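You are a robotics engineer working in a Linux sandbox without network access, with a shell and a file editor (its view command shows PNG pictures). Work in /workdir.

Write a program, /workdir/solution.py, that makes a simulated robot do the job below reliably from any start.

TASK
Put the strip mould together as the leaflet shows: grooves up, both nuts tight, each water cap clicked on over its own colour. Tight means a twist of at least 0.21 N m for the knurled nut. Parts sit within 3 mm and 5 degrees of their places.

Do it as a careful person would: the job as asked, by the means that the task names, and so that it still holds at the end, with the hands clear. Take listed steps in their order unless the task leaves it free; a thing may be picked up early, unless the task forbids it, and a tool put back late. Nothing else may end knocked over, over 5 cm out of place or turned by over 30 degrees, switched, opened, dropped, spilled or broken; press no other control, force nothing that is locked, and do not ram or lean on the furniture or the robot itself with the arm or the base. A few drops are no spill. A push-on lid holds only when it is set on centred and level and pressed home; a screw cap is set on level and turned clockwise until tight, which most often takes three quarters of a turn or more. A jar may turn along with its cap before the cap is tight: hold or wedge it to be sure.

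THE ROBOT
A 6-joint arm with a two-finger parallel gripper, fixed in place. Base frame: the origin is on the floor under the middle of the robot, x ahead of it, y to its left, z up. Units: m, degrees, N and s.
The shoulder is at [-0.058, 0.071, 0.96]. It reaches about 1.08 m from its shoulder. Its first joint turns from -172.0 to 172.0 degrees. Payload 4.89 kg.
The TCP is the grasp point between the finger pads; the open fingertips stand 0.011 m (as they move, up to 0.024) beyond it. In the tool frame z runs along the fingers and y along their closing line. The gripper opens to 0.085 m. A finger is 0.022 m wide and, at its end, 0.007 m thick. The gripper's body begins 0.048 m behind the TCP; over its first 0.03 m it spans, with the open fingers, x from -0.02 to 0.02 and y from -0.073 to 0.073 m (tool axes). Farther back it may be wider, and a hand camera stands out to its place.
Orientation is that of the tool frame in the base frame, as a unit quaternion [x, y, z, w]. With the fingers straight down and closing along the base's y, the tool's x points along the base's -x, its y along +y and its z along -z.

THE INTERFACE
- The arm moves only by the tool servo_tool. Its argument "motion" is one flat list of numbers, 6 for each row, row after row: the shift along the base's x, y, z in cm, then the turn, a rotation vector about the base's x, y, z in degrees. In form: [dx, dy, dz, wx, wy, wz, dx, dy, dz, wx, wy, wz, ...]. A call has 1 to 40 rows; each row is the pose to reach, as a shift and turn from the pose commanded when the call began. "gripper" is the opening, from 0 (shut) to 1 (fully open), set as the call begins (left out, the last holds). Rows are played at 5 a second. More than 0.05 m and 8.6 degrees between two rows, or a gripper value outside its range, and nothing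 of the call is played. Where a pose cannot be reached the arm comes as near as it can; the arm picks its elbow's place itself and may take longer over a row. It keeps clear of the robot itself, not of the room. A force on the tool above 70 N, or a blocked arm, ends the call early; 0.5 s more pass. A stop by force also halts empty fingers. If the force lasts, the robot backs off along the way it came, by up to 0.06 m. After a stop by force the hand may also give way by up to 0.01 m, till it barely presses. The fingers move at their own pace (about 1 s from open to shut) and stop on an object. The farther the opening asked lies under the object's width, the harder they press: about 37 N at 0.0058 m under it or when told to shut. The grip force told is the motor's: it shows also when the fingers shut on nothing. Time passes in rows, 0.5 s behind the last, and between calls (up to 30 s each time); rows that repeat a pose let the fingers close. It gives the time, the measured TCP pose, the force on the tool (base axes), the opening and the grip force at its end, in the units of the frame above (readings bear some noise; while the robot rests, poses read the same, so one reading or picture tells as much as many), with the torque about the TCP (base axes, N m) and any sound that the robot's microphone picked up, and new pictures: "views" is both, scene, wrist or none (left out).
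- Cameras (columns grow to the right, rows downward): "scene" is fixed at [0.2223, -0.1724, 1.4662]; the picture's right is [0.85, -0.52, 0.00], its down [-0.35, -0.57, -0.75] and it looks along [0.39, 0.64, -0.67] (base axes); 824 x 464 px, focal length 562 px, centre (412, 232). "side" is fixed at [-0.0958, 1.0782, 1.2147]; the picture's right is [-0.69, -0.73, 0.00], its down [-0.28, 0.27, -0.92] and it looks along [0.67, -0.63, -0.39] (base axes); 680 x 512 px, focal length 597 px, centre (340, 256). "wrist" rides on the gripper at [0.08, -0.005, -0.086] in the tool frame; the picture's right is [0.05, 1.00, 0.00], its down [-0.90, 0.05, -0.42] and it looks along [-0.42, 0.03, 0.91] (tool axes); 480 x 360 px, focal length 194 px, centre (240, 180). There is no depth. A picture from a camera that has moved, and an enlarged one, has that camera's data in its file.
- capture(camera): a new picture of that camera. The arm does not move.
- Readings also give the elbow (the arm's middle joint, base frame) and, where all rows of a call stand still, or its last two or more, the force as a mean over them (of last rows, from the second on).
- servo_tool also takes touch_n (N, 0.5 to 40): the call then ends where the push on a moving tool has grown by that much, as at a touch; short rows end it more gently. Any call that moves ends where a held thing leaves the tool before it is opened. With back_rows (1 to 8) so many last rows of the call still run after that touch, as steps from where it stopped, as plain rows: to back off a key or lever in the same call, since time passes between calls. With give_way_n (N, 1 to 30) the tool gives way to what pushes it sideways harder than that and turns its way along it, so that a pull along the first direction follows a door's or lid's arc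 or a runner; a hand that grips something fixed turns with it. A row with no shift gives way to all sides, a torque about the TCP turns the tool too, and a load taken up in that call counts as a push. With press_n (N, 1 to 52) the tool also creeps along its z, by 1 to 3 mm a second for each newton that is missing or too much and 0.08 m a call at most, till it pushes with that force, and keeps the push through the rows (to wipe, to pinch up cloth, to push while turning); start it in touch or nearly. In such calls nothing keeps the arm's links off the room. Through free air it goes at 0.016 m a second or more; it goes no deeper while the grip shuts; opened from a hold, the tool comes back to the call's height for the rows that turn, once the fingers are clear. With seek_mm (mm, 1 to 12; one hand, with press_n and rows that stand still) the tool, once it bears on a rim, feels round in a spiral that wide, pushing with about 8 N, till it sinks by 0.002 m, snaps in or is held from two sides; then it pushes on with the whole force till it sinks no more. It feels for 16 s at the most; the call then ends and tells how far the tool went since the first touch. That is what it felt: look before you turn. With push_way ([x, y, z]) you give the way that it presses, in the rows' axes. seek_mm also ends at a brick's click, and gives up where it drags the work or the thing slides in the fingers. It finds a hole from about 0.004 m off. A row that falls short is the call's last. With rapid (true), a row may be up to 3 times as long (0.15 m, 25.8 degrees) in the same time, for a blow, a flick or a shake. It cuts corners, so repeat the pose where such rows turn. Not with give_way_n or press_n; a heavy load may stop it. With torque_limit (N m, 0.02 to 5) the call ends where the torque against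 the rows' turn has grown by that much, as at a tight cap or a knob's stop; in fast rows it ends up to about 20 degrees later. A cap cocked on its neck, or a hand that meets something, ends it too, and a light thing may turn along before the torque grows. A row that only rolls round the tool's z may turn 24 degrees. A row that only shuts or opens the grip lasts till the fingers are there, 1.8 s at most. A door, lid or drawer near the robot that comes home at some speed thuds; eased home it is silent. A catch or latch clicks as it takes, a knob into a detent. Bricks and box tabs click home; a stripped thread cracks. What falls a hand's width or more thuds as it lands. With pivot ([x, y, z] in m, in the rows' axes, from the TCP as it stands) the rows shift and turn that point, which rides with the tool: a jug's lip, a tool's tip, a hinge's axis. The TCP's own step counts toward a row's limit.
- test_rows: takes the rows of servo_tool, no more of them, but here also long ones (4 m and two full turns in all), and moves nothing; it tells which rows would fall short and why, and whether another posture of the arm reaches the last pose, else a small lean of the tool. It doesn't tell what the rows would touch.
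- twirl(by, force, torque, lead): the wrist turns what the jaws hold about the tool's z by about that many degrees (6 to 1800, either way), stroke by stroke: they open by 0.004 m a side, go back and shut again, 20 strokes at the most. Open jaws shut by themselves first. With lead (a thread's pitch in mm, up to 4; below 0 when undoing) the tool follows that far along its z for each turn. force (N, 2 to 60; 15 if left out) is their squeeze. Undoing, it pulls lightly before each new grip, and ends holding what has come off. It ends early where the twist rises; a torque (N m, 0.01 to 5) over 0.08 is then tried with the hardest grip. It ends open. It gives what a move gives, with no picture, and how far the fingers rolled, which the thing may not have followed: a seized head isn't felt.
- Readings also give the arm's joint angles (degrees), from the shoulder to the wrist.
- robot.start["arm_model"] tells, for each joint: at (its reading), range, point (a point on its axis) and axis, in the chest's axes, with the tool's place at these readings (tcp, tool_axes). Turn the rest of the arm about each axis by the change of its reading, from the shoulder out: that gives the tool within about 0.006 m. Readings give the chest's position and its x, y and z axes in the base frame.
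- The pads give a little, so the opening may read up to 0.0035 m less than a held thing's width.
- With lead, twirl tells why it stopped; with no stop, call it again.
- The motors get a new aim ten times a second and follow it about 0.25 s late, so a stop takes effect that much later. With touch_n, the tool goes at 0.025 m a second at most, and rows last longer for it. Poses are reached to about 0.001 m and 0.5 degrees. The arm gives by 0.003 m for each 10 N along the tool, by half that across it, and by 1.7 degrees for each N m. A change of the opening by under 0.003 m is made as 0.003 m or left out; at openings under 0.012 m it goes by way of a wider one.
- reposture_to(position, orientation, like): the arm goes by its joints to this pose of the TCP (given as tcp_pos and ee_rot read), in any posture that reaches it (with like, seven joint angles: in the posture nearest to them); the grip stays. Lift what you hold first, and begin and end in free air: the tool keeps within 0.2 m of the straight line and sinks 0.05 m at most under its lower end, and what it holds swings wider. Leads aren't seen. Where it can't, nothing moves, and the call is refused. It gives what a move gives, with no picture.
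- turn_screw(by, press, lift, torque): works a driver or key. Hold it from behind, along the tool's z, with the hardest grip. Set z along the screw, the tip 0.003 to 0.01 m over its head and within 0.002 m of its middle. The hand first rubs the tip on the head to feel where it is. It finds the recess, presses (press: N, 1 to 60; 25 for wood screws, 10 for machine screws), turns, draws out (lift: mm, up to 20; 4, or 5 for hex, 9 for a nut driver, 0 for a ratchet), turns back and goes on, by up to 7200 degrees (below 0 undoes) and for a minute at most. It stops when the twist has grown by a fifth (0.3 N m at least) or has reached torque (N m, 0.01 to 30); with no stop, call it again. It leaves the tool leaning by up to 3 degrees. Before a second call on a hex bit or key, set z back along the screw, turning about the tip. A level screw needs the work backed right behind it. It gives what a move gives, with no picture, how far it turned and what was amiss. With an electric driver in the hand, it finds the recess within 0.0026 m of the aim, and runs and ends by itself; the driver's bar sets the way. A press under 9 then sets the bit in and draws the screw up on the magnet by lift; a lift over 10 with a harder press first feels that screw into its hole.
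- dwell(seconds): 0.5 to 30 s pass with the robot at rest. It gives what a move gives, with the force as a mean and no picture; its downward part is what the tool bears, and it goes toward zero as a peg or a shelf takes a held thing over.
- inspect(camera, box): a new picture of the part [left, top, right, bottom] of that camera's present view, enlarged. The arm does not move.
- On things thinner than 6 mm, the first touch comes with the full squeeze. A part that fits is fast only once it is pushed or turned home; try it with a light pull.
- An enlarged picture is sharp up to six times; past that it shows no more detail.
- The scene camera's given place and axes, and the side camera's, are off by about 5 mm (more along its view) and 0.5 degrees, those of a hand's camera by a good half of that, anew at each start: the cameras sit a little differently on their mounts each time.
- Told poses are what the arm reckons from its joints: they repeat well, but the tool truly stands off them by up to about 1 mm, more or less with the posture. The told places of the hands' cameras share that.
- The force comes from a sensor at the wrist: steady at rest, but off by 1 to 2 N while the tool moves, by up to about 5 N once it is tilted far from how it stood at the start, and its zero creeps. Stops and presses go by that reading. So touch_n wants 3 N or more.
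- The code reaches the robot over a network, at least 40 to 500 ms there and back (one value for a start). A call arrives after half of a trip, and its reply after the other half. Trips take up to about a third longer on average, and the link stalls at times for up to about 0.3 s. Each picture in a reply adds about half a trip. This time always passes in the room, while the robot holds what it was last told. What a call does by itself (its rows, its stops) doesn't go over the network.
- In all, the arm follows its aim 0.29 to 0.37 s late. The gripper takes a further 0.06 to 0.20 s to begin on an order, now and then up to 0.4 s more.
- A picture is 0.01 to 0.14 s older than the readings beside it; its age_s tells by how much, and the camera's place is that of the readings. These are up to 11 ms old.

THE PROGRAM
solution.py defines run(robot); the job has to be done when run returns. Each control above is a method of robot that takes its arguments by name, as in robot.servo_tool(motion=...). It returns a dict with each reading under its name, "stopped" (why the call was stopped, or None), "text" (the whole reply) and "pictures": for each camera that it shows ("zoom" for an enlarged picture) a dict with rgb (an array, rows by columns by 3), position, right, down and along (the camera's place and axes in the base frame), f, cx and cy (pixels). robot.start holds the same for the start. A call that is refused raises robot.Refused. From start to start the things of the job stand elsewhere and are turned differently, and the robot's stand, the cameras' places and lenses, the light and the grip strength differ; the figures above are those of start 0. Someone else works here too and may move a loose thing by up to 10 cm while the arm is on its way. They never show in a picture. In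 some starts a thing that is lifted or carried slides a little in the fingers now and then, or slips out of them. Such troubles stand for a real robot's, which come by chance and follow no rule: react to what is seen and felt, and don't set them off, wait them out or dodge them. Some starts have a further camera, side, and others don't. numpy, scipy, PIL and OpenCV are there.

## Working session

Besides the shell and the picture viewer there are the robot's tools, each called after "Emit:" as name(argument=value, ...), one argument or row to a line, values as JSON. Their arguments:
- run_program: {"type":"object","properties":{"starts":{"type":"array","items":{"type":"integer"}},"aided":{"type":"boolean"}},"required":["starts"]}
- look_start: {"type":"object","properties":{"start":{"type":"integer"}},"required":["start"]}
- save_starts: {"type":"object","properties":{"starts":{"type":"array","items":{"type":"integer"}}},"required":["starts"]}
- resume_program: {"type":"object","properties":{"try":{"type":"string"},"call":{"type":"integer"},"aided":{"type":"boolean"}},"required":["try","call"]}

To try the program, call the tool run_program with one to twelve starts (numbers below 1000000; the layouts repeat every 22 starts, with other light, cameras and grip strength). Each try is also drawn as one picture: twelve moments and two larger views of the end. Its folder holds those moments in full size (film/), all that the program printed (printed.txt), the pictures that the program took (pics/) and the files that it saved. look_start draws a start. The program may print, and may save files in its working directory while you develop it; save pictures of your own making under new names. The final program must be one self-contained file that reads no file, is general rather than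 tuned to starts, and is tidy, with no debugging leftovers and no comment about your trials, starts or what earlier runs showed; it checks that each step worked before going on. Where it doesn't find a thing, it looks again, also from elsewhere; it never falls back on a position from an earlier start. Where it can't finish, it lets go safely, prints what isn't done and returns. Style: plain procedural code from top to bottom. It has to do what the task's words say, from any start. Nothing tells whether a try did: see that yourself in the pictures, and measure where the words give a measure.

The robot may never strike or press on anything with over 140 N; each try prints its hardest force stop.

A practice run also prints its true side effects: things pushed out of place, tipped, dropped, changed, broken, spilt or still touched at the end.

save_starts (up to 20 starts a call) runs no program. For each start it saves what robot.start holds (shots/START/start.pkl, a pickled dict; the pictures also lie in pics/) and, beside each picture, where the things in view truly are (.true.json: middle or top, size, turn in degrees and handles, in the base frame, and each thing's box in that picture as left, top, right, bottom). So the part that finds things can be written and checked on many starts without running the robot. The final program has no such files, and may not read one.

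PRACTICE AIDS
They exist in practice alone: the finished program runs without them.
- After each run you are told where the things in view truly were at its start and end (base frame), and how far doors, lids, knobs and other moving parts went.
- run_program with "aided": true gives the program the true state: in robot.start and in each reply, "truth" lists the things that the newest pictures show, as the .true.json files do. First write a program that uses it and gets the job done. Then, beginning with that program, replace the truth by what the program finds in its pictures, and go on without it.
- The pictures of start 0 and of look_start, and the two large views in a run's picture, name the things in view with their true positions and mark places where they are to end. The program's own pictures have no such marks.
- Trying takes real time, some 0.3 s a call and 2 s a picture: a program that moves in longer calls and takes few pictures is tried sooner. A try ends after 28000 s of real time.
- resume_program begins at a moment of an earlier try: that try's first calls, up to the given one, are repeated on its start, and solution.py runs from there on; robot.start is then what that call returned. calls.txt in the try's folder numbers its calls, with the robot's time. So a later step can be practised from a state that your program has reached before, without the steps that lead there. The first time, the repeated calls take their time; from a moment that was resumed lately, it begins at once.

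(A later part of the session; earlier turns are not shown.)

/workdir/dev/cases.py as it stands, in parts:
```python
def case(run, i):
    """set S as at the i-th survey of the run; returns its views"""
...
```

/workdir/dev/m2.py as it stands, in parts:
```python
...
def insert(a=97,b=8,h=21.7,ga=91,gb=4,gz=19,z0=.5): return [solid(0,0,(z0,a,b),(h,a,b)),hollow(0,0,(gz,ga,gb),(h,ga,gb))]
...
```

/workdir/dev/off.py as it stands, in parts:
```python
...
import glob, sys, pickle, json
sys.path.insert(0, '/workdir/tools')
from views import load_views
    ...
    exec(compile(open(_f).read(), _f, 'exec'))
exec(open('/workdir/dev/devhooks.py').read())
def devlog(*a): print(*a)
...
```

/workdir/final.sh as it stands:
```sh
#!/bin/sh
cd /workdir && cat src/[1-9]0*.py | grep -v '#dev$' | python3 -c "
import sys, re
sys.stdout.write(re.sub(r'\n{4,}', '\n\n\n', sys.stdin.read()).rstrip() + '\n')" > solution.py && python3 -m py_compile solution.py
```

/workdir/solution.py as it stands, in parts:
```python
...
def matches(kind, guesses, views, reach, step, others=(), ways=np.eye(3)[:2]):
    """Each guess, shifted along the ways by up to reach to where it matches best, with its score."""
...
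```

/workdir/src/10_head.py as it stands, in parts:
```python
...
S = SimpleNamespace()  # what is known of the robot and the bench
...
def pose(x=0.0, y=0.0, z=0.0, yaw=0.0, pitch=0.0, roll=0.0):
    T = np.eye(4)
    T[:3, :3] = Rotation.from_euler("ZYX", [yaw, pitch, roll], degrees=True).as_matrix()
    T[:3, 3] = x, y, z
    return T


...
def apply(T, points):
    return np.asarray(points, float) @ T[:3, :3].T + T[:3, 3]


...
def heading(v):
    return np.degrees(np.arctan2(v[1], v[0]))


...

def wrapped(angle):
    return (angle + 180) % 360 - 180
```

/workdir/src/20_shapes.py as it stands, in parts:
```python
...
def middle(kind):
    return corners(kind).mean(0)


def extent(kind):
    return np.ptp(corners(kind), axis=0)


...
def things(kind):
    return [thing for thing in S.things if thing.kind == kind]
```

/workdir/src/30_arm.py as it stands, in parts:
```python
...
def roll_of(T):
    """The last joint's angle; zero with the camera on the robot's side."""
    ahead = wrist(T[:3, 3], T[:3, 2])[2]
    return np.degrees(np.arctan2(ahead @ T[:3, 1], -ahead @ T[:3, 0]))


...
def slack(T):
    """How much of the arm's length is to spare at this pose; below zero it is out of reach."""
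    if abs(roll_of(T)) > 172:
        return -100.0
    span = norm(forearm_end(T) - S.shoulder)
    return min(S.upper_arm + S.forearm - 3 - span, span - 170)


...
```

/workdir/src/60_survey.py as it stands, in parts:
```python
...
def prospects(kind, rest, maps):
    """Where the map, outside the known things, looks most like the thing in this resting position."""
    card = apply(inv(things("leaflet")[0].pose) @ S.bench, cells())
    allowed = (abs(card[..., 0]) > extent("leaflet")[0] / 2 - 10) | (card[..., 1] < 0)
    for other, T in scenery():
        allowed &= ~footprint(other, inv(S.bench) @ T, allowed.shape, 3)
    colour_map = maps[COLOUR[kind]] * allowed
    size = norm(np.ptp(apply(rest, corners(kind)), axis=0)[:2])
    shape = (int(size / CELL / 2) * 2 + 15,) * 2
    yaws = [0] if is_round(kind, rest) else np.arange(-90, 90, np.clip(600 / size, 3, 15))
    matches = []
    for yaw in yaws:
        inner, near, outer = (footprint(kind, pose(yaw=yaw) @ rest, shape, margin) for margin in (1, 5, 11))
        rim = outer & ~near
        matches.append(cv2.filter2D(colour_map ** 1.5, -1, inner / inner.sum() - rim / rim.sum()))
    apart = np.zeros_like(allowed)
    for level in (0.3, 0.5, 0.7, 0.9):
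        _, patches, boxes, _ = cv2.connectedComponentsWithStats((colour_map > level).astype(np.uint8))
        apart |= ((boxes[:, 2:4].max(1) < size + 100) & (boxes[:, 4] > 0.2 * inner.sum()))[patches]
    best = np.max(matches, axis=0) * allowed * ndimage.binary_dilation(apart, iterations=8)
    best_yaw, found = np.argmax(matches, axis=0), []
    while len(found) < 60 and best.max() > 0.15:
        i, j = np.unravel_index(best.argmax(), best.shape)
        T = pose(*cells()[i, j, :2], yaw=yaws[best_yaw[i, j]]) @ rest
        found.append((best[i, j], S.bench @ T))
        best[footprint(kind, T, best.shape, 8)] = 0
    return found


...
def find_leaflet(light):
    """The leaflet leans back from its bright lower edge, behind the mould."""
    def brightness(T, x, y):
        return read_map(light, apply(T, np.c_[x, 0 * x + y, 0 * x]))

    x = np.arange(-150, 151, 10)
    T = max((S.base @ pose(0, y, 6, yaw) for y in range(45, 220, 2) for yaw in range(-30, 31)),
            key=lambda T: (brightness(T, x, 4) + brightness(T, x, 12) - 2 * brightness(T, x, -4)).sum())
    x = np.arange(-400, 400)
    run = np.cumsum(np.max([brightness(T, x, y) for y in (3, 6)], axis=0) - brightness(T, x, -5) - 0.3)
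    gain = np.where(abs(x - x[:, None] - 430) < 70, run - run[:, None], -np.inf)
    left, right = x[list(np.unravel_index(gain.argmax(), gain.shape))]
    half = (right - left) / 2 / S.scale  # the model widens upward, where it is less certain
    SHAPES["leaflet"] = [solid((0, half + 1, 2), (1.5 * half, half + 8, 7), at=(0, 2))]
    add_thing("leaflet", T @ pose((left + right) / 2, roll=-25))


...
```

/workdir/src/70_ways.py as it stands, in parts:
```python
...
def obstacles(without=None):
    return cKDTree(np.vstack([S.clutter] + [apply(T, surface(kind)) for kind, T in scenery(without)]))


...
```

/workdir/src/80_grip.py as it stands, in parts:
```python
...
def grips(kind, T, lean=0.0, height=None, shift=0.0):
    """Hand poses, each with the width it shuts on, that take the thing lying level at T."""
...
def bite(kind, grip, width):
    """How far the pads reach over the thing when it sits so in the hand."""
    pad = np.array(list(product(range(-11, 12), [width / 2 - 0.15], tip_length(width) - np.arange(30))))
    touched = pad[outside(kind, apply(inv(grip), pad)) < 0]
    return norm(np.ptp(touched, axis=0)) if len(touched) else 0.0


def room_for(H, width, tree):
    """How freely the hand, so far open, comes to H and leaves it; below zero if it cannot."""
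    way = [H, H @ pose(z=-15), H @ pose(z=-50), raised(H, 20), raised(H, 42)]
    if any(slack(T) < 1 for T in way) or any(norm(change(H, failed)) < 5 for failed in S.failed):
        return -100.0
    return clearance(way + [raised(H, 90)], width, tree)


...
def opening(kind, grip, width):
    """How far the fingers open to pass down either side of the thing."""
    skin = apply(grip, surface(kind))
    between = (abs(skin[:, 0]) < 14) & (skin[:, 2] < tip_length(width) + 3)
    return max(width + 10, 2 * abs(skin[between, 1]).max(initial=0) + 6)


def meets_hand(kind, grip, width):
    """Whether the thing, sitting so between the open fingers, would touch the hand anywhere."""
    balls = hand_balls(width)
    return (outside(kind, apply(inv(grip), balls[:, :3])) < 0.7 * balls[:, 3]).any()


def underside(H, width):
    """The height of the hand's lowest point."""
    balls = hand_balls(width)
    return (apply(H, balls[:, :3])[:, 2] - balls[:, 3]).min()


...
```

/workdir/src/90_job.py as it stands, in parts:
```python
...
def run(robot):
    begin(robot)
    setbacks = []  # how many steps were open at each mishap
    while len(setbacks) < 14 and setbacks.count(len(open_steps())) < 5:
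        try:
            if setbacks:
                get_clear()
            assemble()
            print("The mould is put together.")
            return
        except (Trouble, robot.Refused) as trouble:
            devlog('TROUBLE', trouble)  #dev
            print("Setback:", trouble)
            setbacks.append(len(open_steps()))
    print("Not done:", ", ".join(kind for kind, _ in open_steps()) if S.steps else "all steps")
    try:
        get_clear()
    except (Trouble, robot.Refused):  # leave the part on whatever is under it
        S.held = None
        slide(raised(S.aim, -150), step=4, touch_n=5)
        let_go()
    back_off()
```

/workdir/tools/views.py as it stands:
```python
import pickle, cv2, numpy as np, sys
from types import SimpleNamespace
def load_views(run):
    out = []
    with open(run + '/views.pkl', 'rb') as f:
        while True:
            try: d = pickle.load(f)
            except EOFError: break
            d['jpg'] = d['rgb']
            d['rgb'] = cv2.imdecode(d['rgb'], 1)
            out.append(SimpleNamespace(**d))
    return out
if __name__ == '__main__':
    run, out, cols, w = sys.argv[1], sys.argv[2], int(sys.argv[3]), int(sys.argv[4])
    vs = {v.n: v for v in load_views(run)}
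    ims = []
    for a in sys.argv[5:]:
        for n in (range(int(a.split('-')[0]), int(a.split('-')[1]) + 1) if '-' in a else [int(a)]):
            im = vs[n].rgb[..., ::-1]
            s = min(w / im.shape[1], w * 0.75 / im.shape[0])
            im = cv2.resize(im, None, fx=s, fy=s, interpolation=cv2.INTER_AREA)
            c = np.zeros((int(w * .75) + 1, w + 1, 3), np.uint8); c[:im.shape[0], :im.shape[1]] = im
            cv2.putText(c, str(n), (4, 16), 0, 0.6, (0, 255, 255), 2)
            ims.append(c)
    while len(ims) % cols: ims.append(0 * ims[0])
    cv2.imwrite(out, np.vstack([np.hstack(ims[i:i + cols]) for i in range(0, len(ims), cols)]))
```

```bash
cd /workdir && cat > dev/t48.py <<'EOF'
exec(open('/workdir/dev/off.py').read())
exec(open('/workdir/dev/cases.py').read())
import time
for i in range(8, 0, -1):
    v = case('043_start146', i)
    if v: break
print(i, [(t.kind, t.fitted) for t in things('end stop')])
th = [t for t in things('end stop') if not t.fitted][0]
S.failed = []
kind, T = th.kind, th.pose
tree = obstacles(th)
print('dist', norm((T[:3,3]-S.shoulder)[:2]), 'rel heading', wrapped(2*(heading(T[:,0]) - heading(T[:3,3]-S.shoulder)))/2)
card = things('leaflet')[0].pose @ pose(roll=25)
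print('in card', apply(inv(card), T[:3,3]).round(), extent('leaflet').round())
res = []
for lean, skew, shift, height in product(range(0, 81, 8), range(-45, 46, 15), (0, 4, 8, 12, 16, 20), (1.5, 13, -4.5)):
    for H, width in grips(kind, T, lean, height, -shift):
        about = inv(H) @ pose(*apply(T, middle(kind)))
        if skew and width > 25: continue
        askew = about @ pose(yaw=skew) @ inv(about)
        grip = inv(H) @ T
        start = H @ askew
        if slack(start) < 0: continue
        gape = opening(kind, inv(start) @ T, width)
        res.append((round(room_for(start, gape, tree), 1), lean, skew, shift, height, round(width), round(slack(start)), round(bite(kind, grip, width), 1), round(underside(start, width) - S.table, 1), meets_hand(kind, inv(start) @ T, gape), round(roll_of(start))))
res.sort(reverse=True)
print(len(res))
for r in res[:30]: print(r)
EOF
python3 dev/t48.py
```

```text
4 [('end stop', True), ('end stop', False)]
dist 1091.9439101249707 rel heading -45.615927343644046
in card [-238.   47.   -6.] [420.  14. 303.]
62
(np.float64(-2.7), 48, 30, 20, 13, 14, 3, np.float64(1.0), np.float64(13.5), np.False_, 7)
(np.float64(-3.0), 56, 30, 16, 13, 14, 5, np.float64(8.5), np.float64(-5.2), np.False_, 6)
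(np.float64(-3.1), 48, 30, 20, 1.5, 14, 2, np.float64(15.3), np.float64(2.0), np.False_, 7)
(np.float64(-3.2), 56, 30, 20, 13, 14, 9, np.float64(1.0), np.float64(-5.2), np.False_, 6)
(np.float64(-3.3), 56, 30, 12, 13, 14, 1, np.float64(11.4), np.float64(-5.2), np.False_, 6)
(np.float64(-6.4), 48, 45, 20, 13, 14, 13, np.float64(1.0), np.float64(13.5), np.False_, -5)
(np.float64(-6.8), 48, 45, 12, 13, 14, 5, np.float64(11.7), np.float64(13.5), np.False_, -5)
(np.float64(-9.5), 48, 45, 16, 13, 14, 9, np.float64(7.6), np.float64(13.5), np.False_, -5)
(np.float64(-10.7), 56, 30, 20, 1.5, 14, 7, np.float64(15.2), np.float64(-16.7), np.False_, 6)
(np.float64(-10.7), 56, 30, 16, 1.5, 14, 3, np.float64(23.3), np.float64(-16.7), np.False_, 6)
(np.float64(-14.5), 48, 45, 20, 1.5, 14, 11, np.float64(15.3), np.float64(2.0), np.False_, -5)
(np.float64(-15.3), 48, 45, 16, 1.5, 14, 7, np.float64(22.0), np.float64(2.0), np.False_, -5)
(np.float64(-16.1), 48, 45, 12, 1.5, 14, 3, np.float64(26.1), np.float64(2.0), np.False_, -5)
(np.float64(-16.7), 56, 30, 20, -4.5, 14, 6, np.float64(16.6), np.float64(-22.7), np.False_, 6)
(np.float64(-16.7), 56, 30, 16, -4.5, 14, 2, np.float64(20.6), np.float64(-22.7), np.False_, 6)
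(np.float64(-20.4), 48, 45, 16, -4.5, 14, 6, np.float64(21.9), np.float64(-4.0), np.False_, -5)
(np.float64(-20.5), 48, 45, 20, -4.5, 14, 10, np.float64(17.7), np.float64(-4.0), np.False_, -5)
(np.float64(-20.8), 56, 45, 4, 13, 14, 4, np.float64(15.8), np.float64(-5.2), np.False_, -5)
(np.float64(-21.2), 64, 30, 20, 13, 14, 7, np.float64(0.0), np.float64(-24.7), np.False_, 5)
(np.float64(-21.3), 64, 30, 16, 13, 14, 4, np.float64(8.5), np.float64(-24.7), np.False_, 5)
(np.float64(-21.9), 48, 45, 12, -4.5, 14, 2, np.float64(26.2), np.float64(-4.0), np.False_, -5)
(np.float64(-22.1), 56, 45, 20, 13, 14, 20, np.float64(1.0), np.float64(-5.2), np.False_, -5)
(np.float64(-22.3), 56, 45, 16, 13, 14, 16, np.float64(8.5), np.float64(-5.2), np.False_, -5)
(np.float64(-22.9), 56, 45, 12, 13, 14, 12, np.float64(11.4), np.float64(-5.2), np.False_, -5)
(np.float64(-23.4), 56, 45, 8, 13, 14, 8, np.float64(13.5), np.float64(-5.2), np.False_, -5)
(np.float64(-23.9), 56, 45, 16, 1.5, 14, 14, np.float64(23.3), np.float64(-16.7), np.False_, -5)
(np.float64(-24.0), 56, 45, 20, 1.5, 14, 18, np.float64(15.2), np.float64(-16.7), np.False_, -5)
(np.float64(-24.3), 56, 45, 12, 1.5, 14, 10, np.float64(25.6), np.float64(-16.7), np.False_, -5)
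(np.float64(-25.1), 56, 45, 8, 1.5, 14, 6, np.float64(27.2), np.float64(-16.7), np.False_, -5)
(np.float64(-25.4), 56, 45, 20, -4.5, 14, 17, np.float64(16.6), np.float64(-22.7), np.False_, -5)
```

```bash
cd /workdir && python3 - <<'EOF'
import sys
sys.path.insert(0,'/workdir/tools'); from ed import *
sub('60_survey.py', "    matches = []\n    for yaw in yaws:", "    likeness = []\n    for yaw in yaws:")
sub('60_survey.py', "        matches.append(cv2.filter2D(", "        likeness.append(cv2.filter2D(")
sub('60_survey.py', "best = np.max(matches, axis=0)", "best = np.max(likeness, axis=0)")
sub('60_survey.py', "np.argmax(matches, axis=0), []", "np.argmax(likeness, axis=0), []")
sub('90_job.py', """    setbacks = []  # how many steps were open at each mishap
""", """    mishaps = Trouble, robot.Refused, ValueError  # the last where a look leaves nothing to choose from
    setbacks = []  # how many steps were open at each mishap
""")
sub('90_job.py', "        except (Trouble, robot.Refused) as trouble:", "        except mishaps as trouble:")
sub('90_job.py', "    except (Trouble, robot.Refused):  # leave", "    except mishaps:  # leave")
EOF
./final.sh && wc solution.py && grep -nE "\bdev|open\(|pickle|truth|start [0-9]|trial|TODO|debug|import os|np\.(load|save)|imwrite|imread" solution.py; awk 'length>120' solution.py | wc -l
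python3 - <<'EOF'
import ast, builtins
src = open('/workdir/solution.py').read()
tree = ast.parse(src)
top = set()
for n in tree.body:
    if isinstance(n, (ast.FunctionDef, ast.ClassDef)): top.add(n.name)
    elif isinstance(n, ast.Assign): top |= {t.id for t in n.targets if isinstance(t, ast.Name)}
    elif isinstance(n, (ast.Import, ast.ImportFrom)): top |= {(a.asname or a.name) for a in n.names}
loads = [n.id for n in ast.walk(tree) if isinstance(n, ast.Name) and isinstance(n.ctx, ast.Load)]
print('unused top-level:', sorted(top - set(loads)))
for f in tree.body:
    if isinstance(f, ast.FunctionDef):
        st = {n.id for n in ast.walk(f) if isinstance(n, ast.Name) and isinstance(n.ctx, ast.Store)} | {a.arg for a in ast.walk(f) if isinstance(a, ast.arg)} | {n.name for n in ast.walk(f) if isinstance(n, (ast.FunctionDef, ast.ExceptHandler)) and n is not f and n.name}
        ld = {n.id for n in ast.walk(f) if isinstance(n, ast.Name) and isinstance(n.ctx, ast.Load)}
        if st - ld - {'_'}: print(f.name, 'unused', st - ld - {'_'})
        if ld - st - top - set(dir(builtins)): print(f.name, 'UNDEFINED', ld - st - top - set(dir(builtins)))
        if st & top: print(f.name, 'shadows', st & top)
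at_s = {n.attr for n in ast.walk(tree) if isinstance(n, ast.Attribute) and isinstance(n.value, ast.Name) and n.value.id == 'S' and isinstance(n.ctx, ast.Store)}
at_l = {n.attr for n in ast.walk(tree) if isinstance(n, ast.Attribute) and isinstance(n.value, ast.Name) and n.value.id == 'S' and isinstance(n.ctx, ast.Load)}
print('S only stored', at_s - at_l, 'S only read', at_l - at_s)
EOF
grep -n "#" solution.py | grep -v "# ------"
```

```text
 1868 11881 88319 solution.py
0
unused top-level: ['wrapped']
find_leaflet shadows {'run'}
S only stored set() S only read {'__dict__'}
18:S = SimpleNamespace()  # what is known of the robot and the bench
80:# A shape is a list of stacks. A stack's levels are (z, radius) or (z, half x, half y).
81:# The sizes are nominal; the kit's scale is measured at the start.
141:    def count(length):  # the short edges of a long thing are sampled more densely
781:CELL = 2.0  # of the bench map
933:    half = (right - left) / 2 / S.scale  # the model widens upward, where it is less certain
1026:    if lacking("rack"):  # the pillars stand in it
1099:    def is_clear(T, caution):  # it may be as tight as at the way's ends only close to them
1123:# Height of the fingertips over a part's foot when it is held for putting in.
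1229:    S.failed.append(H @ offset)  # until it has worked
1232:    if not is_there(thing, 2 if thing.astray else 8) and not thing.astray:  # a stray has had a closer look
1246:    if not is_long(kind):  # the pads square it up
1344:            H = edge @ pose(roll=0.4 * cant) @ hand  # the part tilts only some of the way with the pads
1369:        if askew is not None and level[2, 2] < 0.99 and not as_it_lies:  # too loose a hold to tip it by
1379:        if (shortfall(rest, grip, width) < 7 * (is_round(kind) and not is_round(kind, rest))  # it cannot topple
1439:    for gone in differing(S.first_scenery, scenery()):  # its shadow has gone with it
1489:    taken = np.maximum.accumulate(taken[:, :, ::-1], axis=2)[:, :, ::-1]  # and all that lies under it
1510:        for stride in np.geomspace(0.3, 0.02, 40 + int(size.max() / 2)):  # every pose climbs by itself
1533:    def rated(T, score):  # a part neither floats, nor sinks into anything, nor is all but hidden
1560:    contrasts = [0.4]  # between a plain and a grooved face
1563:        if 0.15 < unit(to_eye[1:])[1] < 0.98:  # seen head-on, its walls do not show
1579:        S.failed.append(H)  # until it has worked
1621:# How far a part goes down from where it first meets its guide, and how far short of its
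1622:# seat it may stop and yet be caught by the guide.
1671:        if is_long(kind):  # an end that catches tilts it in the fingers
1704:    torque = float(np.clip(0.0115 * S.reply["grip_force"], 0.26, 0.32))  # short of where the pads slip
1841:        if kind == "knurled nut":  # its jolts can shake other parts out
1849:    mishaps = Trouble, robot.Refused, ValueError  # the last where a look leaves nothing to choose from
1850:    setbacks = []  # how many steps were open at each mishap
1864:    except mishaps:  # leave the part on whatever is under it
```

```bash
cd /workdir && python3 - <<'EOF'
import sys
sys.path.insert(0,'/workdir/tools'); from ed import *
sub('10_head.py', """def wrapped(angle):
    return (angle + 180) % 360 - 180


""", "")
open('dev/devhooks.py', 'a').write("\n\ndef wrapped(angle):\n    return (angle + 180) % 360 - 180\n")
sub('60_survey.py', "    run = np.cumsum(", "    total = np.cumsum(")
sub('60_survey.py', "< 70, run - run[:, None], -np.inf)", "< 70, total - total[:, None], -np.inf)")
sub('90_job.py', """        if kind == "knurled nut":  # its jolts can shake other parts out
""", """        if kind == "knurled nut":  # the twisting must not have unseated anything
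""")
EOF
./final.sh && grep -c wrapped solution.py; tail -62 solution.py; cp -r src src_bak_044; md5sum solution.py
```

```text
0
    for x, y in NIPPLES:
        collar = apply(S.base, [apply(pose(x, y, 18, yaw), [7, 0, 0]) * S.scale for yaw in range(0, 360, 30)])
        red, _, blue = np.median([sample(view.rgb, project(view, collar))
                                  for view in nearest_views(views, collar[0], 3)], axis=(0, 1))
        places.append(("red cap" if red > blue else "blue cap", x, y, 18.5))
    return [(kind, pose(*np.array(at) * S.scale, yaw=90 * (kind == "end stop"))) for kind, *at in places]


def open_steps():
    return [(kind, place) for kind, place in S.steps if not any(
        thing.fitted and norm(change(S.base @ place, thing.pose)[:3]) < 5 for thing in things(kind))]


def get_clear():
    """After a mishap: put back what is still held, and lift the hand."""
    play([S.aim] * 5)
    if S.held and S.width > 5:
        slide(within_reach(raised(S.aim, 10), 0))
        came_from, S.grip = S.taken
        return set_down(came_from)
    S.held = None
    back_off(30)


def assemble():
    """See how things stand, and do the steps that are still open."""
    if not S.things:
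        find_base()
        calibrate()
    views = survey()
    take_stock(views)
    S.steps = S.steps or read_steps(views)
    for kind, place in open_steps():
        put_in(kind, place)
        if kind == "knurled nut":  # the twisting must not have unseated anything
            look_over()
    look_over()
    back_off(80)


def run(robot):
    begin(robot)
    mishaps = Trouble, robot.Refused, ValueError  # the last where a look leaves nothing to choose from
    setbacks = []  # how many steps were open at each mishap
    while len(setbacks) < 14 and setbacks.count(len(open_steps())) < 5:
        try:
            if setbacks:
                get_clear()
            assemble()
            print("The mould is put together.")
            return
        except mishaps as trouble:
            print("Setback:", trouble)
            setbacks.append(len(open_steps()))
    print("Not done:", ", ".join(kind for kind, _ in open_steps()) if S.steps else "all steps")
    try:
        get_clear()
    except mishaps:  # leave the part on whatever is under it
        S.held = None
        slide(raised(S.aim, -150), step=4, touch_n=5)
        let_go()
    back_off()
1ab302c2b80ffb6d347cb146bdd14d0d  solution.py
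```

Emit:
run_program(
  starts=[149,150,151,152,153,154,155,156,157,158,159,160],
)

```text
start 149: the program ran to its end; ended at 1311 s after 754 calls; force stops 0; side effects: none; picture: runs/044_start149/film.png
truly, at the start (base frame, m): mould base middle [0.669, 0.445, 0.77], turned -86.0 degrees; guide pillar middle [0.659, 0.248, 0.774], turned -85.0 degrees; cavity insert middle [0.525, 0.652, 0.753], turned 19.0 degrees; end stop middle [0.56, 0.743, 0.753], turned -158.0 degrees; guide bush middle [0.488, 0.184, 0.752], turned 38.0 degrees; guide pillar middle [0.703, 0.252, 0.774], turned -85.0 degrees; cavity insert middle [0.697, 0.767, 0.753], turned 28.0 degrees; end stop middle [0.662, 0.653, 0.753], turned 89.0 degrees; guide bush middle [0.708, 0.201, 0.752], turned -87.0 degrees; runner block middle [0.586, 0.861, 0.753], turned 85.0 degrees; top plate middle [0.487, 0.444, 0.748], turned -91.0 degrees; sprue bush middle [0.547, 0.172, 0.753], turned -147.0 degrees; locating ring middle [0.789, 0.167, 0.747], turned -4.0 degrees; knurled nut middle [0.539, 0.232, 0.749], turned -141.0 degrees; knurled nut middle [0.551, 0.119, 0.749], turned -116.0 degrees; blue water cap middle [0.468, 0.123, 0.751], turned -37.0 degrees
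truly, at the end (base frame, m): mould base middle [0.669, 0.445, 0.77], turned -86.0 degrees; guide pillar middle [0.693, 0.318, 0.778], turned -71.0 degrees; cavity insert middle [0.702, 0.447, 0.761], turned 94.0 degrees; end stop middle [0.676, 0.553, 0.761], turned -86.0 degrees; guide bush middle [0.675, 0.573, 0.782], turned 68.0 degrees; guide pillar middle [0.675, 0.573, 0.778], turned -56.0 degrees; cavity insert middle [0.665, 0.444, 0.761], turned 94.0 degrees; end stop middle [0.691, 0.338, 0.761], turned 94.0 degrees; guide bush middle [0.693, 0.318, 0.782], turned -146.0 degrees; runner block middle [0.684, 0.446, 0.761], turned 94.0 degrees; top plate middle [0.684, 0.446, 0.777], turned -86.0 degrees; sprue bush middle [0.684, 0.446, 0.783], turned -132.0 degrees; locating ring middle [0.684, 0.446, 0.788], turned 25.0 degrees; knurled nut middle [0.688, 0.385, 0.791], turned -9.0 degrees; knurled nut middle [0.679, 0.506, 0.791], turned 23.0 degrees; blue water cap middle [0.621, 0.55, 0.769], turned -22.0 degrees
Setback: the runner block has slipped out of the fingers
Setback: the runner block has slipped out of the fingers
The mould is put together.

start 150: the program ran to its end; ended at 1164 s after 644 calls; force stops 0; side effects: none; picture: runs/044_start150/film.png
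truly, at the start (base frame, m): mould base middle [0.742, 0.31, 0.771], turned -93.0 degrees; guide pillar middle [0.716, 0.083, 0.775], turned -94.0 degrees; cavity insert middle [0.671, 0.504, 0.752], turned -5.0 degrees; end stop middle [0.772, 0.616, 0.752], turned 122.0 degrees; guide bush middle [0.617, -0.093, 0.751], turned 173.0 degrees; guide pillar middle [0.763, 0.08, 0.775], turned -94.0 degrees; cavity insert middle [0.654, 0.551, 0.752], turned -4.0 degrees; end stop middle [0.624, 0.671, 0.752], turned -16.0 degrees; guide bush middle [0.806, 0.001, 0.751], turned -136.0 degrees; runner block middle [0.755, 0.728, 0.752], turned 1.0 degrees; top plate middle [0.613, 0.297, 0.747], turned 86.0 degrees; sprue bush middle [0.886, -0.06, 0.752], turned 178.0 degrees; locating ring middle [0.536, -0.061, 0.745], turned 84.0 degrees; knurled nut middle [0.656, 0.014, 0.748], turned 46.0 degrees; knurled nut middle [0.781, -0.082, 0.748], turned 68.0 degrees; blue water cap middle [0.602, 0.081, 0.75], turned -85.0 degrees
truly, at the end (base frame, m): mould base middle [0.742, 0.31, 0.771], turned -93.0 degrees; guide pillar middle [0.75, 0.171, 0.779], turned -94.0 degrees; cavity insert middle [0.778, 0.308, 0.761], turned 87.0 degrees; end stop middle [0.751, 0.194, 0.761], turned -94.0 degrees; guide bush middle [0.766, 0.447, 0.784], turned -142.0 degrees; guide pillar middle [0.766, 0.447, 0.779], turned -64.0 degrees; cavity insert middle [0.738, 0.311, 0.761], turned 87.0 degrees; end stop middle [0.765, 0.425, 0.761], turned 86.0 degrees; guide bush middle [0.75, 0.171, 0.784], turned -137.0 degrees; runner block middle [0.758, 0.309, 0.761], turned 86.0 degrees; top plate middle [0.758, 0.309, 0.779], turned 87.0 degrees; sprue bush middle [0.758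, 0.309, 0.785], turned -153.0 degrees; locating ring middle [0.758, 0.309, 0.79], turned 134.0 degrees; knurled nut middle [0.754, 0.243, 0.793], turned 173.0 degrees; knurled nut middle [0.762, 0.375, 0.793], turned -170.0 degrees; blue water cap middle [0.705, 0.429, 0.769], turned -70.0 degrees
Setback: the locating ring has slipped out of the fingers
The mould is put together.

start 151: the program ran to its end; ended at 1492 s after 785 calls; force stops 0; side effects: none; picture: runs/044_start151/film.png
truly, at the start (base frame, m): mould base middle [0.701, 0.49, 0.774], turned -97.0 degrees; guide pillar middle [0.726, 0.218, 0.778], turned 157.0 degrees; cavity insert middle [0.668, 0.696, 0.755], turned 16.0 degrees; end stop middle [0.674, 0.834, 0.755], turned 75.0 degrees; guide bush middle [0.515, 0.697, 0.754], turned -5.0 degrees; guide pillar middle [0.772, 0.206, 0.778], turned -168.0 degrees; cavity insert middle [0.575, 0.831, 0.755], turned -114.0 degrees; end stop middle [0.544, 0.171, 0.755], turned -62.0 degrees; guide bush middle [0.611, 0.154, 0.754], turned 12.0 degrees; runner block middle [0.49, 0.532, 0.755], turned 91.0 degrees; top plate middle [0.57, 0.481, 0.75], turned -87.0 degrees; sprue bush middle [0.588, 0.291, 0.755], turned 169.0 degrees; locating ring middle [0.844, 0.122, 0.748], turned -51.0 degrees; knurled nut middle [0.835, 0.237, 0.752], turned 176.0 degrees; knurled nut middle [0.668, 0.167, 0.752], turned 111.0 degrees; blue water cap middle [0.679, 0.1, 0.753], turned 19.0 degrees
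truly, at the end (base frame, m): mould base middle [0.701, 0.49, 0.774], turned -97.0 degrees; guide pillar middle [0.701, 0.353, 0.782], turned -180.0 degrees; cavity insert middle [0.737, 0.486, 0.764], turned 83.0 degrees; end stop middle [0.704, 0.375, 0.764], turned -97.0 degrees; guide bush middle [0.732, 0.624, 0.787], turned -14.0 degrees; guide pillar middle [0.733, 0.624, 0.782], turned -130.0 degrees; cavity insert middle [0.697, 0.491, 0.764], turned -97.0 degrees; end stop middle [0.73, 0.602, 0.764], turned 83.0 degrees; guide bush middle [0.702, 0.353, 0.787], turned 27.0 degrees; runner block middle [0.717, 0.488, 0.764], turned 83.0 degrees; top plate middle [0.717, 0.489, 0.781], turned -96.0 degrees; sprue bush middle [0.717, 0.489, 0.788], turned -175.0 degrees; locating ring middle [0.716, 0.488, 0.792], turned -34.0 degrees; knurled nut middle [0.709, 0.424, 0.796], turned 161.0 degrees; knurled nut middle [0.724, 0.553, 0.796], turned 169.0 degrees; blue water cap middle [0.652, 0.438, 0.772], turned 34.0 degrees
Setback: the end stop has slipped out of the fingers
Setback: the locating ring has slipped out of the fingers
The mould is put together.

start 152: the program ran to its end; ended at 1046 s after 533 calls; force stops 0; side effects: none; picture: runs/044_start152/film.png
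truly, at the start (base frame, m): mould base middle [0.669, 0.336, 0.777], turned -90.0 degrees; guide pillar middle [0.634, 0.127, 0.781], turned -52.0 degrees; cavity insert middle [0.439, 0.456, 0.759], turned -95.0 degrees; end stop middle [0.626, 0.532, 0.759], turned -92.0 degrees; guide bush middle [0.527, 0.055, 0.758], turned -49.0 degrees; guide pillar middle [0.681, 0.133, 0.781], turned -103.0 degrees; cavity insert middle [0.722, 0.64, 0.759], turned -167.0 degrees; end stop middle [0.536, -0.02, 0.759], turned -69.0 degrees; guide bush middle [0.438, 0.045, 0.758], turned 39.0 degrees; runner block middle [0.805, 0.033, 0.759], turned -72.0 degrees; top plate middle [0.542, 0.333, 0.753], turned -83.0 degrees; sprue bush middle [0.472, 0.286, 0.759], turned 77.0 degrees; locating ring middle [0.494, 0.13, 0.752], turned 102.0 degrees; knurled nut middle [0.474, 0.388, 0.755], turned 61.0 degrees; knurled nut middle [0.614, 0.043, 0.755], turned 74.0 degrees; blue water cap middle [0.489, 0.576, 0.757], turned -175.0 degrees
truly, at the end (base frame, m): mould base middle [0.669, 0.336, 0.777], turned -90.0 degrees; guide pillar middle [0.684, 0.2, 0.785], turned -58.0 degrees; cavity insert middle [0.704, 0.336, 0.767], turned -90.0 degrees; end stop middle [0.684, 0.222, 0.767], turned -90.0 degrees; guide bush middle [0.684, 0.2, 0.79], turned -34.0 degrees; guide pillar middle [0.685, 0.472, 0.785], turned -81.0 degrees; cavity insert middle [0.664, 0.336, 0.767], turned -90.0 degrees; end stop middle [0.685, 0.45, 0.767], turned 90.0 degrees; guide bush middle [0.685, 0.472, 0.79], turned 83.0 degrees; runner block middle [0.684, 0.336, 0.767], turned -90.0 degrees; top plate middle [0.685, 0.336, 0.785], turned -90.0 degrees; sprue bush middle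 [0.684, 0.336, 0.791], turned 76.0 degrees; locating ring middle [0.684, 0.336, 0.796], turned 118.0 degrees; knurled nut middle [0.685, 0.401, 0.799], turned -101.0 degrees; knurled nut middle [0.684, 0.271, 0.799], turned -39.0 degrees; blue water cap middle [0.626, 0.279, 0.776], turned 155.0 degrees
The mould is put together.

start 153: the program ran to its end; ended at 1150 s after 646 calls; force stops 0; side effects: none; picture: runs/044_start153/film.png
truly, at the start (base frame, m): mould base middle [0.784, 0.241, 0.768], turned -88.0 degrees; guide pillar middle [0.766, 0.03, 0.771], turned -112.0 degrees; cavity insert middle [0.702, 0.444, 0.751], turned -11.0 degrees; end stop middle [0.615, 0.6, 0.751], turned -102.0 degrees; guide bush middle [0.572, 0.222, 0.75], turned 8.0 degrees; guide pillar middle [0.806, 0.014, 0.771], turned -112.0 degrees; cavity insert middle [0.893, 0.53, 0.751], turned 14.0 degrees; end stop middle [0.839, 0.616, 0.751], turned -129.0 degrees; guide bush middle [0.865, -0.123, 0.75], turned 53.0 degrees; runner block middle [0.74, 0.565, 0.751], turned 70.0 degrees; top plate middle [0.658, 0.215, 0.746], turned -99.0 degrees; sprue bush middle [0.977, -0.1, 0.751], turned -34.0 degrees; locating ring middle [0.623, -0.028, 0.745], turned 89.0 degrees; knurled nut middle [0.902, -0.072, 0.747], turned 142.0 degrees; knurled nut middle [0.602, 0.035, 0.747], turned -56.0 degrees; blue water cap middle [0.565, 0.163, 0.749], turned 62.0 degrees
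truly, at the end (base frame, m): mould base middle [0.784, 0.241, 0.768], turned -88.0 degrees; guide pillar middle [0.794, 0.366, 0.775], turned -88.0 degrees; cavity insert middle [0.817, 0.242, 0.758], turned 92.0 degrees; end stop middle [0.795, 0.346, 0.758], turned 92.0 degrees; guide bush middle [0.803, 0.118, 0.779], turned -8.0 degrees; guide pillar middle [0.803, 0.117, 0.775], turned -104.0 degrees; cavity insert middle [0.78, 0.241, 0.758], turned 92.0 degrees; end stop middle [0.802, 0.138, 0.758], turned -88.0 degrees; guide bush middle [0.795, 0.366, 0.779], turned 83.0 degrees; runner block middle [0.799, 0.241, 0.758], turned 92.0 degrees; top plate middle [0.799, 0.242, 0.775], turned -88.0 degrees; sprue bush middle [0.798, 0.242, 0.78], turned -18.0 degrees; locating ring middle [0.798, 0.242, 0.785], turned 105.0 degrees; knurled nut middle [0.801, 0.182, 0.788], turned 150.0 degrees; knurled nut middle [0.797, 0.301, 0.788], turned -43.0 degrees; blue water cap middle [0.742, 0.345, 0.766], turned 63.0 degrees
Setback: the end stop is not where it was
The mould is put together.

start 154: the program ran to its end; ended at 1152 s after 581 calls; force stops 0; side effects: none; picture: runs/044_start154/film.png
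truly, at the start (base frame, m): mould base middle [0.678, 0.552, 0.764], turned -81.0 degrees; guide pillar middle [0.709, 0.32, 0.768], turned 48.0 degrees; cavity insert middle [0.513, 0.698, 0.747], turned 14.0 degrees; end stop middle [0.499, 0.816, 0.747], turned 135.0 degrees; guide bush middle [0.818, 0.283, 0.746], turned 88.0 degrees; guide pillar middle [0.754, 0.32, 0.768], turned -172.0 degrees; cavity insert middle [0.61, 0.792, 0.747], turned 1.0 degrees; end stop middle [0.636, 0.24, 0.747], turned -35.0 degrees; guide bush middle [0.5, 0.221, 0.746], turned 93.0 degrees; runner block middle [0.601, 0.153, 0.747], turned -165.0 degrees; top plate middle [0.557, 0.524, 0.742], turned -79.0 degrees; sprue bush middle [0.508, 0.153, 0.747], turned -14.0 degrees; locating ring middle [0.513, 0.325, 0.74], turned -64.0 degrees; knurled nut middle [0.509, 0.426, 0.743], turned 128.0 degrees; knurled nut middle [0.685, 0.839, 0.743], turned -16.0 degrees; blue water cap middle [0.457, 0.515, 0.745], turned -88.0 degrees
truly, at the end (base frame, m): mould base middle [0.678, 0.552, 0.764], turned -81.0 degrees; guide pillar middle [0.712, 0.426, 0.772], turned 58.0 degrees; cavity insert middle [0.711, 0.557, 0.755], turned 99.0 degrees; end stop middle [0.709, 0.446, 0.755], turned 99.0 degrees; guide bush middle [0.672, 0.682, 0.777], turned 118.0 degrees; guide pillar middle [0.673, 0.683, 0.772], turned -148.0 degrees; cavity insert middle [0.674, 0.551, 0.755], turned 99.0 degrees; end stop middle [0.676, 0.662, 0.755], turned 99.0 degrees; guide bush middle [0.712, 0.426, 0.777], turned 107.0 degrees; runner block middle [0.693, 0.554, 0.755], turned -82.0 degrees; top plate middle [0.692, 0.554, 0.772], turned -81.0 degrees; sprue bush middle [0.692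, 0.554, 0.778], turned 16.0 degrees; locating ring middle [0.692, 0.554, 0.782], turned -49.0 degrees; knurled nut middle [0.683, 0.615, 0.785], turned 3.0 degrees; knurled nut middle [0.702, 0.493, 0.785], turned 149.0 degrees; blue water cap middle [0.62, 0.654, 0.763], turned -103.0 degrees
The mould is put together.

start 155: the program ran to its end; ended at 1360 s after 926 calls; force stops 0; side effects: none; picture: runs/044_start155/film.png
truly, at the start (base frame, m): mould base middle [0.785, -0.094, 0.775], turned -138.0 degrees; guide pillar middle [0.638, -0.271, 0.779], turned 31.0 degrees; cavity insert middle [0.907, 0.059, 0.759], turned 139.0 degrees; end stop middle [0.448, -0.303, 0.759], turned -66.0 degrees; guide bush middle [0.681, -0.383, 0.758], turned 134.0 degrees; guide pillar middle [0.658, -0.307, 0.779], turned -86.0 degrees; cavity insert middle [0.692, 0.055, 0.759], turned -135.0 degrees; end stop middle [0.634, -0.391, 0.759], turned -60.0 degrees; guide bush middle [0.666, -0.491, 0.758], turned 1.0 degrees; runner block middle [0.584, -0.437, 0.759], turned -51.0 degrees; top plate middle [0.693, -0.042, 0.755], turned -135.0 degrees; sprue bush middle [0.426, -0.234, 0.759], turned -58.0 degrees; locating ring middle [1.113, 0.008, 0.753], turned 110.0 degrees; knurled nut middle [0.912, 0.28, 0.756], turned 75.0 degrees; knurled nut middle [0.482, -0.198, 0.756], turned 96.0 degrees; blue water cap middle [0.546, -0.153, 0.758], turned -144.0 degrees
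truly, at the end (base frame, m): mould base middle [0.786, -0.094, 0.775], turned -138.0 degrees; guide pillar middle [0.884, -0.023, 0.783], turned 45.0 degrees; cavity insert middle [0.807, -0.117, 0.767], turned -138.0 degrees; end stop middle [0.87, -0.036, 0.767], turned -138.0 degrees; guide bush middle [0.706, -0.185, 0.787], turned 134.0 degrees; guide pillar middle [0.706, -0.185, 0.783], turned -87.0 degrees; cavity insert middle [0.783, -0.091, 0.767], turned 42.0 degrees; end stop middle [0.72, -0.172, 0.767], turned 42.0 degrees; guide bush middle [0.884, -0.023, 0.787], turned 30.0 degrees; runner block middle [0.795, -0.104, 0.767], turned 42.0 degrees; top plate middle [0.795, -0.104, 0.782], turned -138.0 degrees; sprue bush middle [0.795, -0.104, 0.788], turned -28.0 degrees; locating ring middle [0.795, -0.104, 0.792], turned 95.0 degrees; knurled nut middle [0.838, -0.066, 0.795], turned -122.0 degrees; knurled nut middle [0.752, -0.143, 0.795], turned -38.0 degrees; blue water cap middle [0.836, 0.003, 0.774], turned -158.0 degrees
Setback: the runner block has slipped out of the fingers
Setback: the runner block has slipped out of the fingers
Setback: the cavity insert has slipped out of the fingers
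Setback: the red cap is not seen in the fingers
The mould is put together.

start 156: the program ran to its end; ended at 1210 s after 635 calls; force stops 0; side effects: none; picture: runs/044_start156/film.png
truly, at the start (base frame, m): mould base middle [0.732, 0.304, 0.767], turned -101.0 degrees; guide pillar middle [0.712, 0.058, 0.771], turned 38.0 degrees; cavity insert middle [0.878, 0.678, 0.749], turned -3.0 degrees; end stop middle [0.557, 0.58, 0.749], turned 122.0 degrees; guide bush middle [0.545, 0.509, 0.748], turned -50.0 degrees; guide pillar middle [0.758, 0.056, 0.771], turned 174.0 degrees; cavity insert middle [0.736, 0.593, 0.749], turned 174.0 degrees; end stop middle [0.657, -0.017, 0.749], turned 150.0 degrees; guide bush middle [0.618, -0.078, 0.748], turned 150.0 degrees; runner block middle [0.532, 0.229, 0.749], turned -147.0 degrees; top plate middle [0.614, 0.32, 0.744], turned -94.0 degrees; sprue bush middle [0.577, 0.065, 0.749], turned 114.0 degrees; locating ring middle [0.83, -0.012, 0.742], turned -88.0 degrees; knurled nut middle [0.573, 0.142, 0.745], turned -176.0 degrees; knurled nut middle [0.912, -0.021, 0.745], turned -170.0 degrees; blue water cap middle [0.688, -0.05, 0.747], turned -27.0 degrees
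truly, at the end (base frame, m): mould base middle [0.732, 0.304, 0.767], turned -101.0 degrees; guide pillar middle [0.722, 0.171, 0.775], turned 44.0 degrees; cavity insert middle [0.728, 0.305, 0.757], turned 79.0 degrees; end stop middle [0.725, 0.192, 0.757], turned 79.0 degrees; guide bush middle [0.773, 0.432, 0.779], turned -58.0 degrees; guide pillar middle [0.773, 0.431, 0.775], turned -166.0 degrees; cavity insert middle [0.766, 0.297, 0.757], turned -101.0 degrees; end stop middle [0.769, 0.411, 0.757], turned -101.0 degrees; guide bush middle [0.721, 0.171, 0.779], turned 180.0 degrees; runner block middle [0.748, 0.301, 0.757], turned -101.0 degrees; top plate middle [0.747, 0.301, 0.774], turned -101.0 degrees; sprue bush middle [0.747, 0.301, 0.78], turned 144.0 degrees; locating ring middle [0.747, 0.301, 0.785], turned -58.0 degrees; knurled nut middle [0.735, 0.239, 0.788], turned 59.0 degrees; knurled nut middle [0.76, 0.363, 0.788], turned 84.0 degrees; blue water cap middle [0.68, 0.257, 0.766], turned -12.0 degrees
Setback: the guide bush is not where it was
The mould is put together.

start 157: the program ran to its end; ended at 1384 s after 755 calls; force stops 0; side effects: none; picture: runs/044_start157/film.png
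truly, at the start (base frame, m): mould base middle [0.672, 0.312, 0.772], turned -93.0 degrees; guide pillar middle [0.627, 0.086, 0.775], turned -98.0 degrees; cavity insert middle [0.599, 0.562, 0.754], turned 30.0 degrees; end stop middle [0.615, 0.678, 0.754], turned -171.0 degrees; guide bush middle [0.532, -0.014, 0.753], turned 14.0 degrees; guide pillar middle [0.672, 0.08, 0.775], turned -98.0 degrees; cavity insert middle [0.465, 0.474, 0.754], turned -90.0 degrees; end stop middle [0.74, 0.738, 0.754], turned 26.0 degrees; guide bush middle [0.742, 0.033, 0.753], turned 108.0 degrees; runner block middle [0.502, 0.717, 0.754], turned 104.0 degrees; top plate middle [0.516, 0.322, 0.749], turned -92.0 degrees; sprue bush middle [0.582, -0.043, 0.754], turned -99.0 degrees; locating ring middle [0.517, 0.087, 0.748], turned -162.0 degrees; knurled nut middle [0.472, -0.009, 0.751], turned 166.0 degrees; knurled nut middle [0.501, -0.074, 0.751], turned -90.0 degrees; blue water cap middle [0.566, 0.179, 0.752], turned 6.0 degrees
truly, at the end (base frame, m): mould base middle [0.672, 0.312, 0.772], turned -93.0 degrees; guide pillar middle [0.68, 0.182, 0.779], turned -93.0 degrees; cavity insert middle [0.707, 0.31, 0.762], turned 87.0 degrees; end stop middle [0.693, 0.419, 0.762], turned -93.0 degrees; guide bush middle [0.694, 0.441, 0.784], turned 67.0 degrees; guide pillar middle [0.694, 0.44, 0.779], turned -63.0 degrees; cavity insert middle [0.668, 0.312, 0.762], turned -93.0 degrees; end stop middle [0.682, 0.203, 0.762], turned 87.0 degrees; guide bush middle [0.68, 0.182, 0.784], turned 108.0 degrees; runner block middle [0.688, 0.311, 0.762], turned 87.0 degrees; top plate middle [0.687, 0.311, 0.779], turned -93.0 degrees; sprue bush middle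 [0.687, 0.311, 0.785], turned -68.0 degrees; locating ring middle [0.688, 0.311, 0.789], turned -147.0 degrees; knurled nut middle [0.691, 0.373, 0.792], turned 43.0 degrees; knurled nut middle [0.684, 0.249, 0.792], turned 151.0 degrees; blue water cap middle [0.629, 0.259, 0.77], turned 6.0 degrees
Setback: the end stop has slipped out of the fingers
Setback: the fingers did not shut on the end stop
The mould is put together.

start 158: the program ran to its end; ended at 948 s after 533 calls; force stops 0; side effects: none; picture: runs/044_start158/film.png
truly, at the start (base frame, m): mould base middle [0.764, 0.403, 0.772], turned -94.0 degrees; guide pillar middle [0.732, 0.152, 0.776], turned -100.0 degrees; cavity insert middle [0.715, 0.595, 0.754], turned 16.0 degrees; end stop middle [0.536, 0.424, 0.754], turned 162.0 degrees; guide bush middle [0.883, 0.027, 0.753], turned 162.0 degrees; guide pillar middle [0.765, 0.12, 0.776], turned -170.0 degrees; cavity insert middle [0.67, 0.728, 0.754], turned -113.0 degrees; end stop middle [0.949, 0.119, 0.754], turned -28.0 degrees; guide bush middle [0.586, 0.735, 0.753], turned -96.0 degrees; runner block middle [0.668, 0.068, 0.754], turned -120.0 degrees; top plate middle [0.645, 0.387, 0.749], turned 84.0 degrees; sprue bush middle [0.612, 0.079, 0.754], turned 75.0 degrees; locating ring middle [0.553, 0.311, 0.747], turned 76.0 degrees; knurled nut middle [0.872, 0.153, 0.751], turned -166.0 degrees; knurled nut middle [0.56, 0.592, 0.751], turned 114.0 degrees; blue water cap middle [0.526, 0.153, 0.752], turned 166.0 degrees
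truly, at the end (base frame, m): mould base middle [0.764, 0.403, 0.772], turned -94.0 degrees; guide pillar middle [0.79, 0.534, 0.78], turned -75.0 degrees; cavity insert middle [0.799, 0.4, 0.762], turned 86.0 degrees; end stop middle [0.771, 0.29, 0.762], turned -95.0 degrees; guide bush middle [0.789, 0.534, 0.785], turned -169.0 degrees; guide pillar middle [0.769, 0.269, 0.78], turned -160.0 degrees; cavity insert middle [0.76, 0.403, 0.762], turned -94.0 degrees; end stop middle [0.788, 0.513, 0.762], turned 85.0 degrees; guide bush middle [0.769, 0.269, 0.785], turned -125.0 degrees; runner block middle [0.78, 0.402, 0.762], turned -94.0 degrees; top plate middle [0.779, 0.402, 0.78], turned 86.0 degrees; sprue bush middle [0.779, 0.402, 0.786], turned 105.0 degrees; locating ring middle [0.779, 0.402, 0.79], turned 76.0 degrees; knurled nut middle [0.774, 0.339, 0.793], turned -96.0 degrees; knurled nut middle [0.784, 0.465, 0.793], turned 72.0 degrees; blue water cap middle [0.718, 0.35, 0.771], turned -180.0 degrees
The mould is put together.

start 159: the program ran to its end; ended at 1183 s after 691 calls; force stops 0; side effects: none; picture: runs/044_start159/film.png
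truly, at the start (base frame, m): mould base middle [0.707, 0.506, 0.777], turned -99.0 degrees; guide pillar middle [0.771, 0.207, 0.781], turned 58.0 degrees; cavity insert middle [0.505, 0.72, 0.759], turned 99.0 degrees; end stop middle [0.758, 0.739, 0.759], turned 97.0 degrees; guide bush middle [0.94, 0.232, 0.758], turned -168.0 degrees; guide pillar middle [0.816, 0.215, 0.781], turned -32.0 degrees; cavity insert middle [0.715, 0.826, 0.759], turned -175.0 degrees; end stop middle [0.676, 0.722, 0.759], turned 126.0 degrees; guide bush middle [0.513, 0.582, 0.758], turned -162.0 degrees; runner block middle [0.607, 0.739, 0.759], turned 91.0 degrees; top plate middle [0.59, 0.542, 0.754], turned 82.0 degrees; sprue bush middle [0.567, 0.244, 0.759], turned 69.0 degrees; locating ring middle [0.548, 0.34, 0.753], turned -134.0 degrees; knurled nut middle [0.838, 0.117, 0.756], turned 116.0 degrees; knurled nut middle [0.618, 0.161, 0.756], turned 116.0 degrees; blue water cap middle [0.571, 0.134, 0.758], turned -50.0 degrees
truly, at the end (base frame, m): mould base middle [0.707, 0.506, 0.777], turned -99.0 degrees; guide pillar middle [0.701, 0.374, 0.785], turned 69.0 degrees; cavity insert middle [0.741, 0.5, 0.767], turned 81.0 degrees; end stop middle [0.705, 0.395, 0.767], turned 81.0 degrees; guide bush middle [0.702, 0.375, 0.79], turned -153.0 degrees; guide pillar middle [0.743, 0.632, 0.785], turned -10.0 degrees; cavity insert middle [0.703, 0.506, 0.767], turned -99.0 degrees; end stop middle [0.739, 0.612, 0.767], turned 81.0 degrees; guide bush middle [0.743, 0.632, 0.79], turned -164.0 degrees; runner block middle [0.722, 0.503, 0.767], turned 81.0 degrees; top plate middle [0.722, 0.503, 0.784], turned 81.0 degrees; sprue bush middle [0.722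, 0.504, 0.791], turned 84.0 degrees; locating ring middle [0.722, 0.504, 0.795], turned -134.0 degrees; knurled nut middle [0.712, 0.442, 0.798], turned 2.0 degrees; knurled nut middle [0.732, 0.565, 0.798], turned 11.0 degrees; blue water cap middle [0.658, 0.458, 0.776], turned -50.0 degrees
Setback: the top plate is not where it was
The mould is put together.

start 160: the program ran to its end; ended at 1392 s after 650 calls; force stops 0; side effects: none; picture: runs/044_start160/film.png
truly, at the start (base frame, m): mould base middle [0.67, 0.381, 0.774], turned -84.0 degrees; guide pillar middle [0.681, 0.182, 0.778], turned 117.0 degrees; cavity insert middle [0.558, 0.58, 0.758], turned -11.0 degrees; end stop middle [0.7, 0.7, 0.758], turned 112.0 degrees; guide bush middle [0.752, 0.722, 0.757], turned 5.0 degrees; guide pillar middle [0.723, 0.19, 0.778], turned -59.0 degrees; cavity insert middle [0.711, 0.647, 0.758], turned 13.0 degrees; end stop middle [0.555, 0.025, 0.758], turned -148.0 degrees; guide bush middle [0.855, 0.152, 0.757], turned -45.0 degrees; runner block middle [0.726, 0.112, 0.758], turned -64.0 degrees; top plate middle [0.53, 0.38, 0.753], turned 100.0 degrees; sprue bush middle [0.762, 0.054, 0.758], turned 131.0 degrees; locating ring middle [0.925, 0.091, 0.751], turned 63.0 degrees; knurled nut middle [0.572, 0.139, 0.754], turned 166.0 degrees; knurled nut middle [0.768, 0.774, 0.754], turned 132.0 degrees; blue water cap middle [0.505, 0.211, 0.756], turned -126.0 degrees
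truly, at the end (base frame, m): mould base middle [0.671, 0.381, 0.774], turned -84.0 degrees; guide pillar middle [0.699, 0.259, 0.782], turned 110.0 degrees; cavity insert middle [0.703, 0.385, 0.765], turned 96.0 degrees; end stop middle [0.697, 0.279, 0.765], turned 96.0 degrees; guide bush middle [0.699, 0.259, 0.786], turned -25.0 degrees; guide pillar middle [0.671, 0.507, 0.782], turned -34.0 degrees; cavity insert middle [0.667, 0.381, 0.765], turned 96.0 degrees; end stop middle [0.673, 0.487, 0.765], turned 97.0 degrees; guide bush middle [0.671, 0.507, 0.786], turned 59.0 degrees; runner block middle [0.685, 0.383, 0.765], turned 96.0 degrees; top plate middle [0.685, 0.383, 0.781], turned 96.0 degrees; sprue bush middle [0.685, 0.383, 0.787], turned 173.0 degrees; locating ring middle [0.685, 0.383, 0.792], turned 113.0 degrees; knurled nut middle [0.678, 0.442, 0.794], turned 19.0 degrees; knurled nut middle [0.691, 0.324, 0.794], turned -31.0 degrees; blue water cap middle [0.62, 0.482, 0.773], turned -126.0 degrees
Setback: the fingers did not shut on the runner block
The mould is put together.
```

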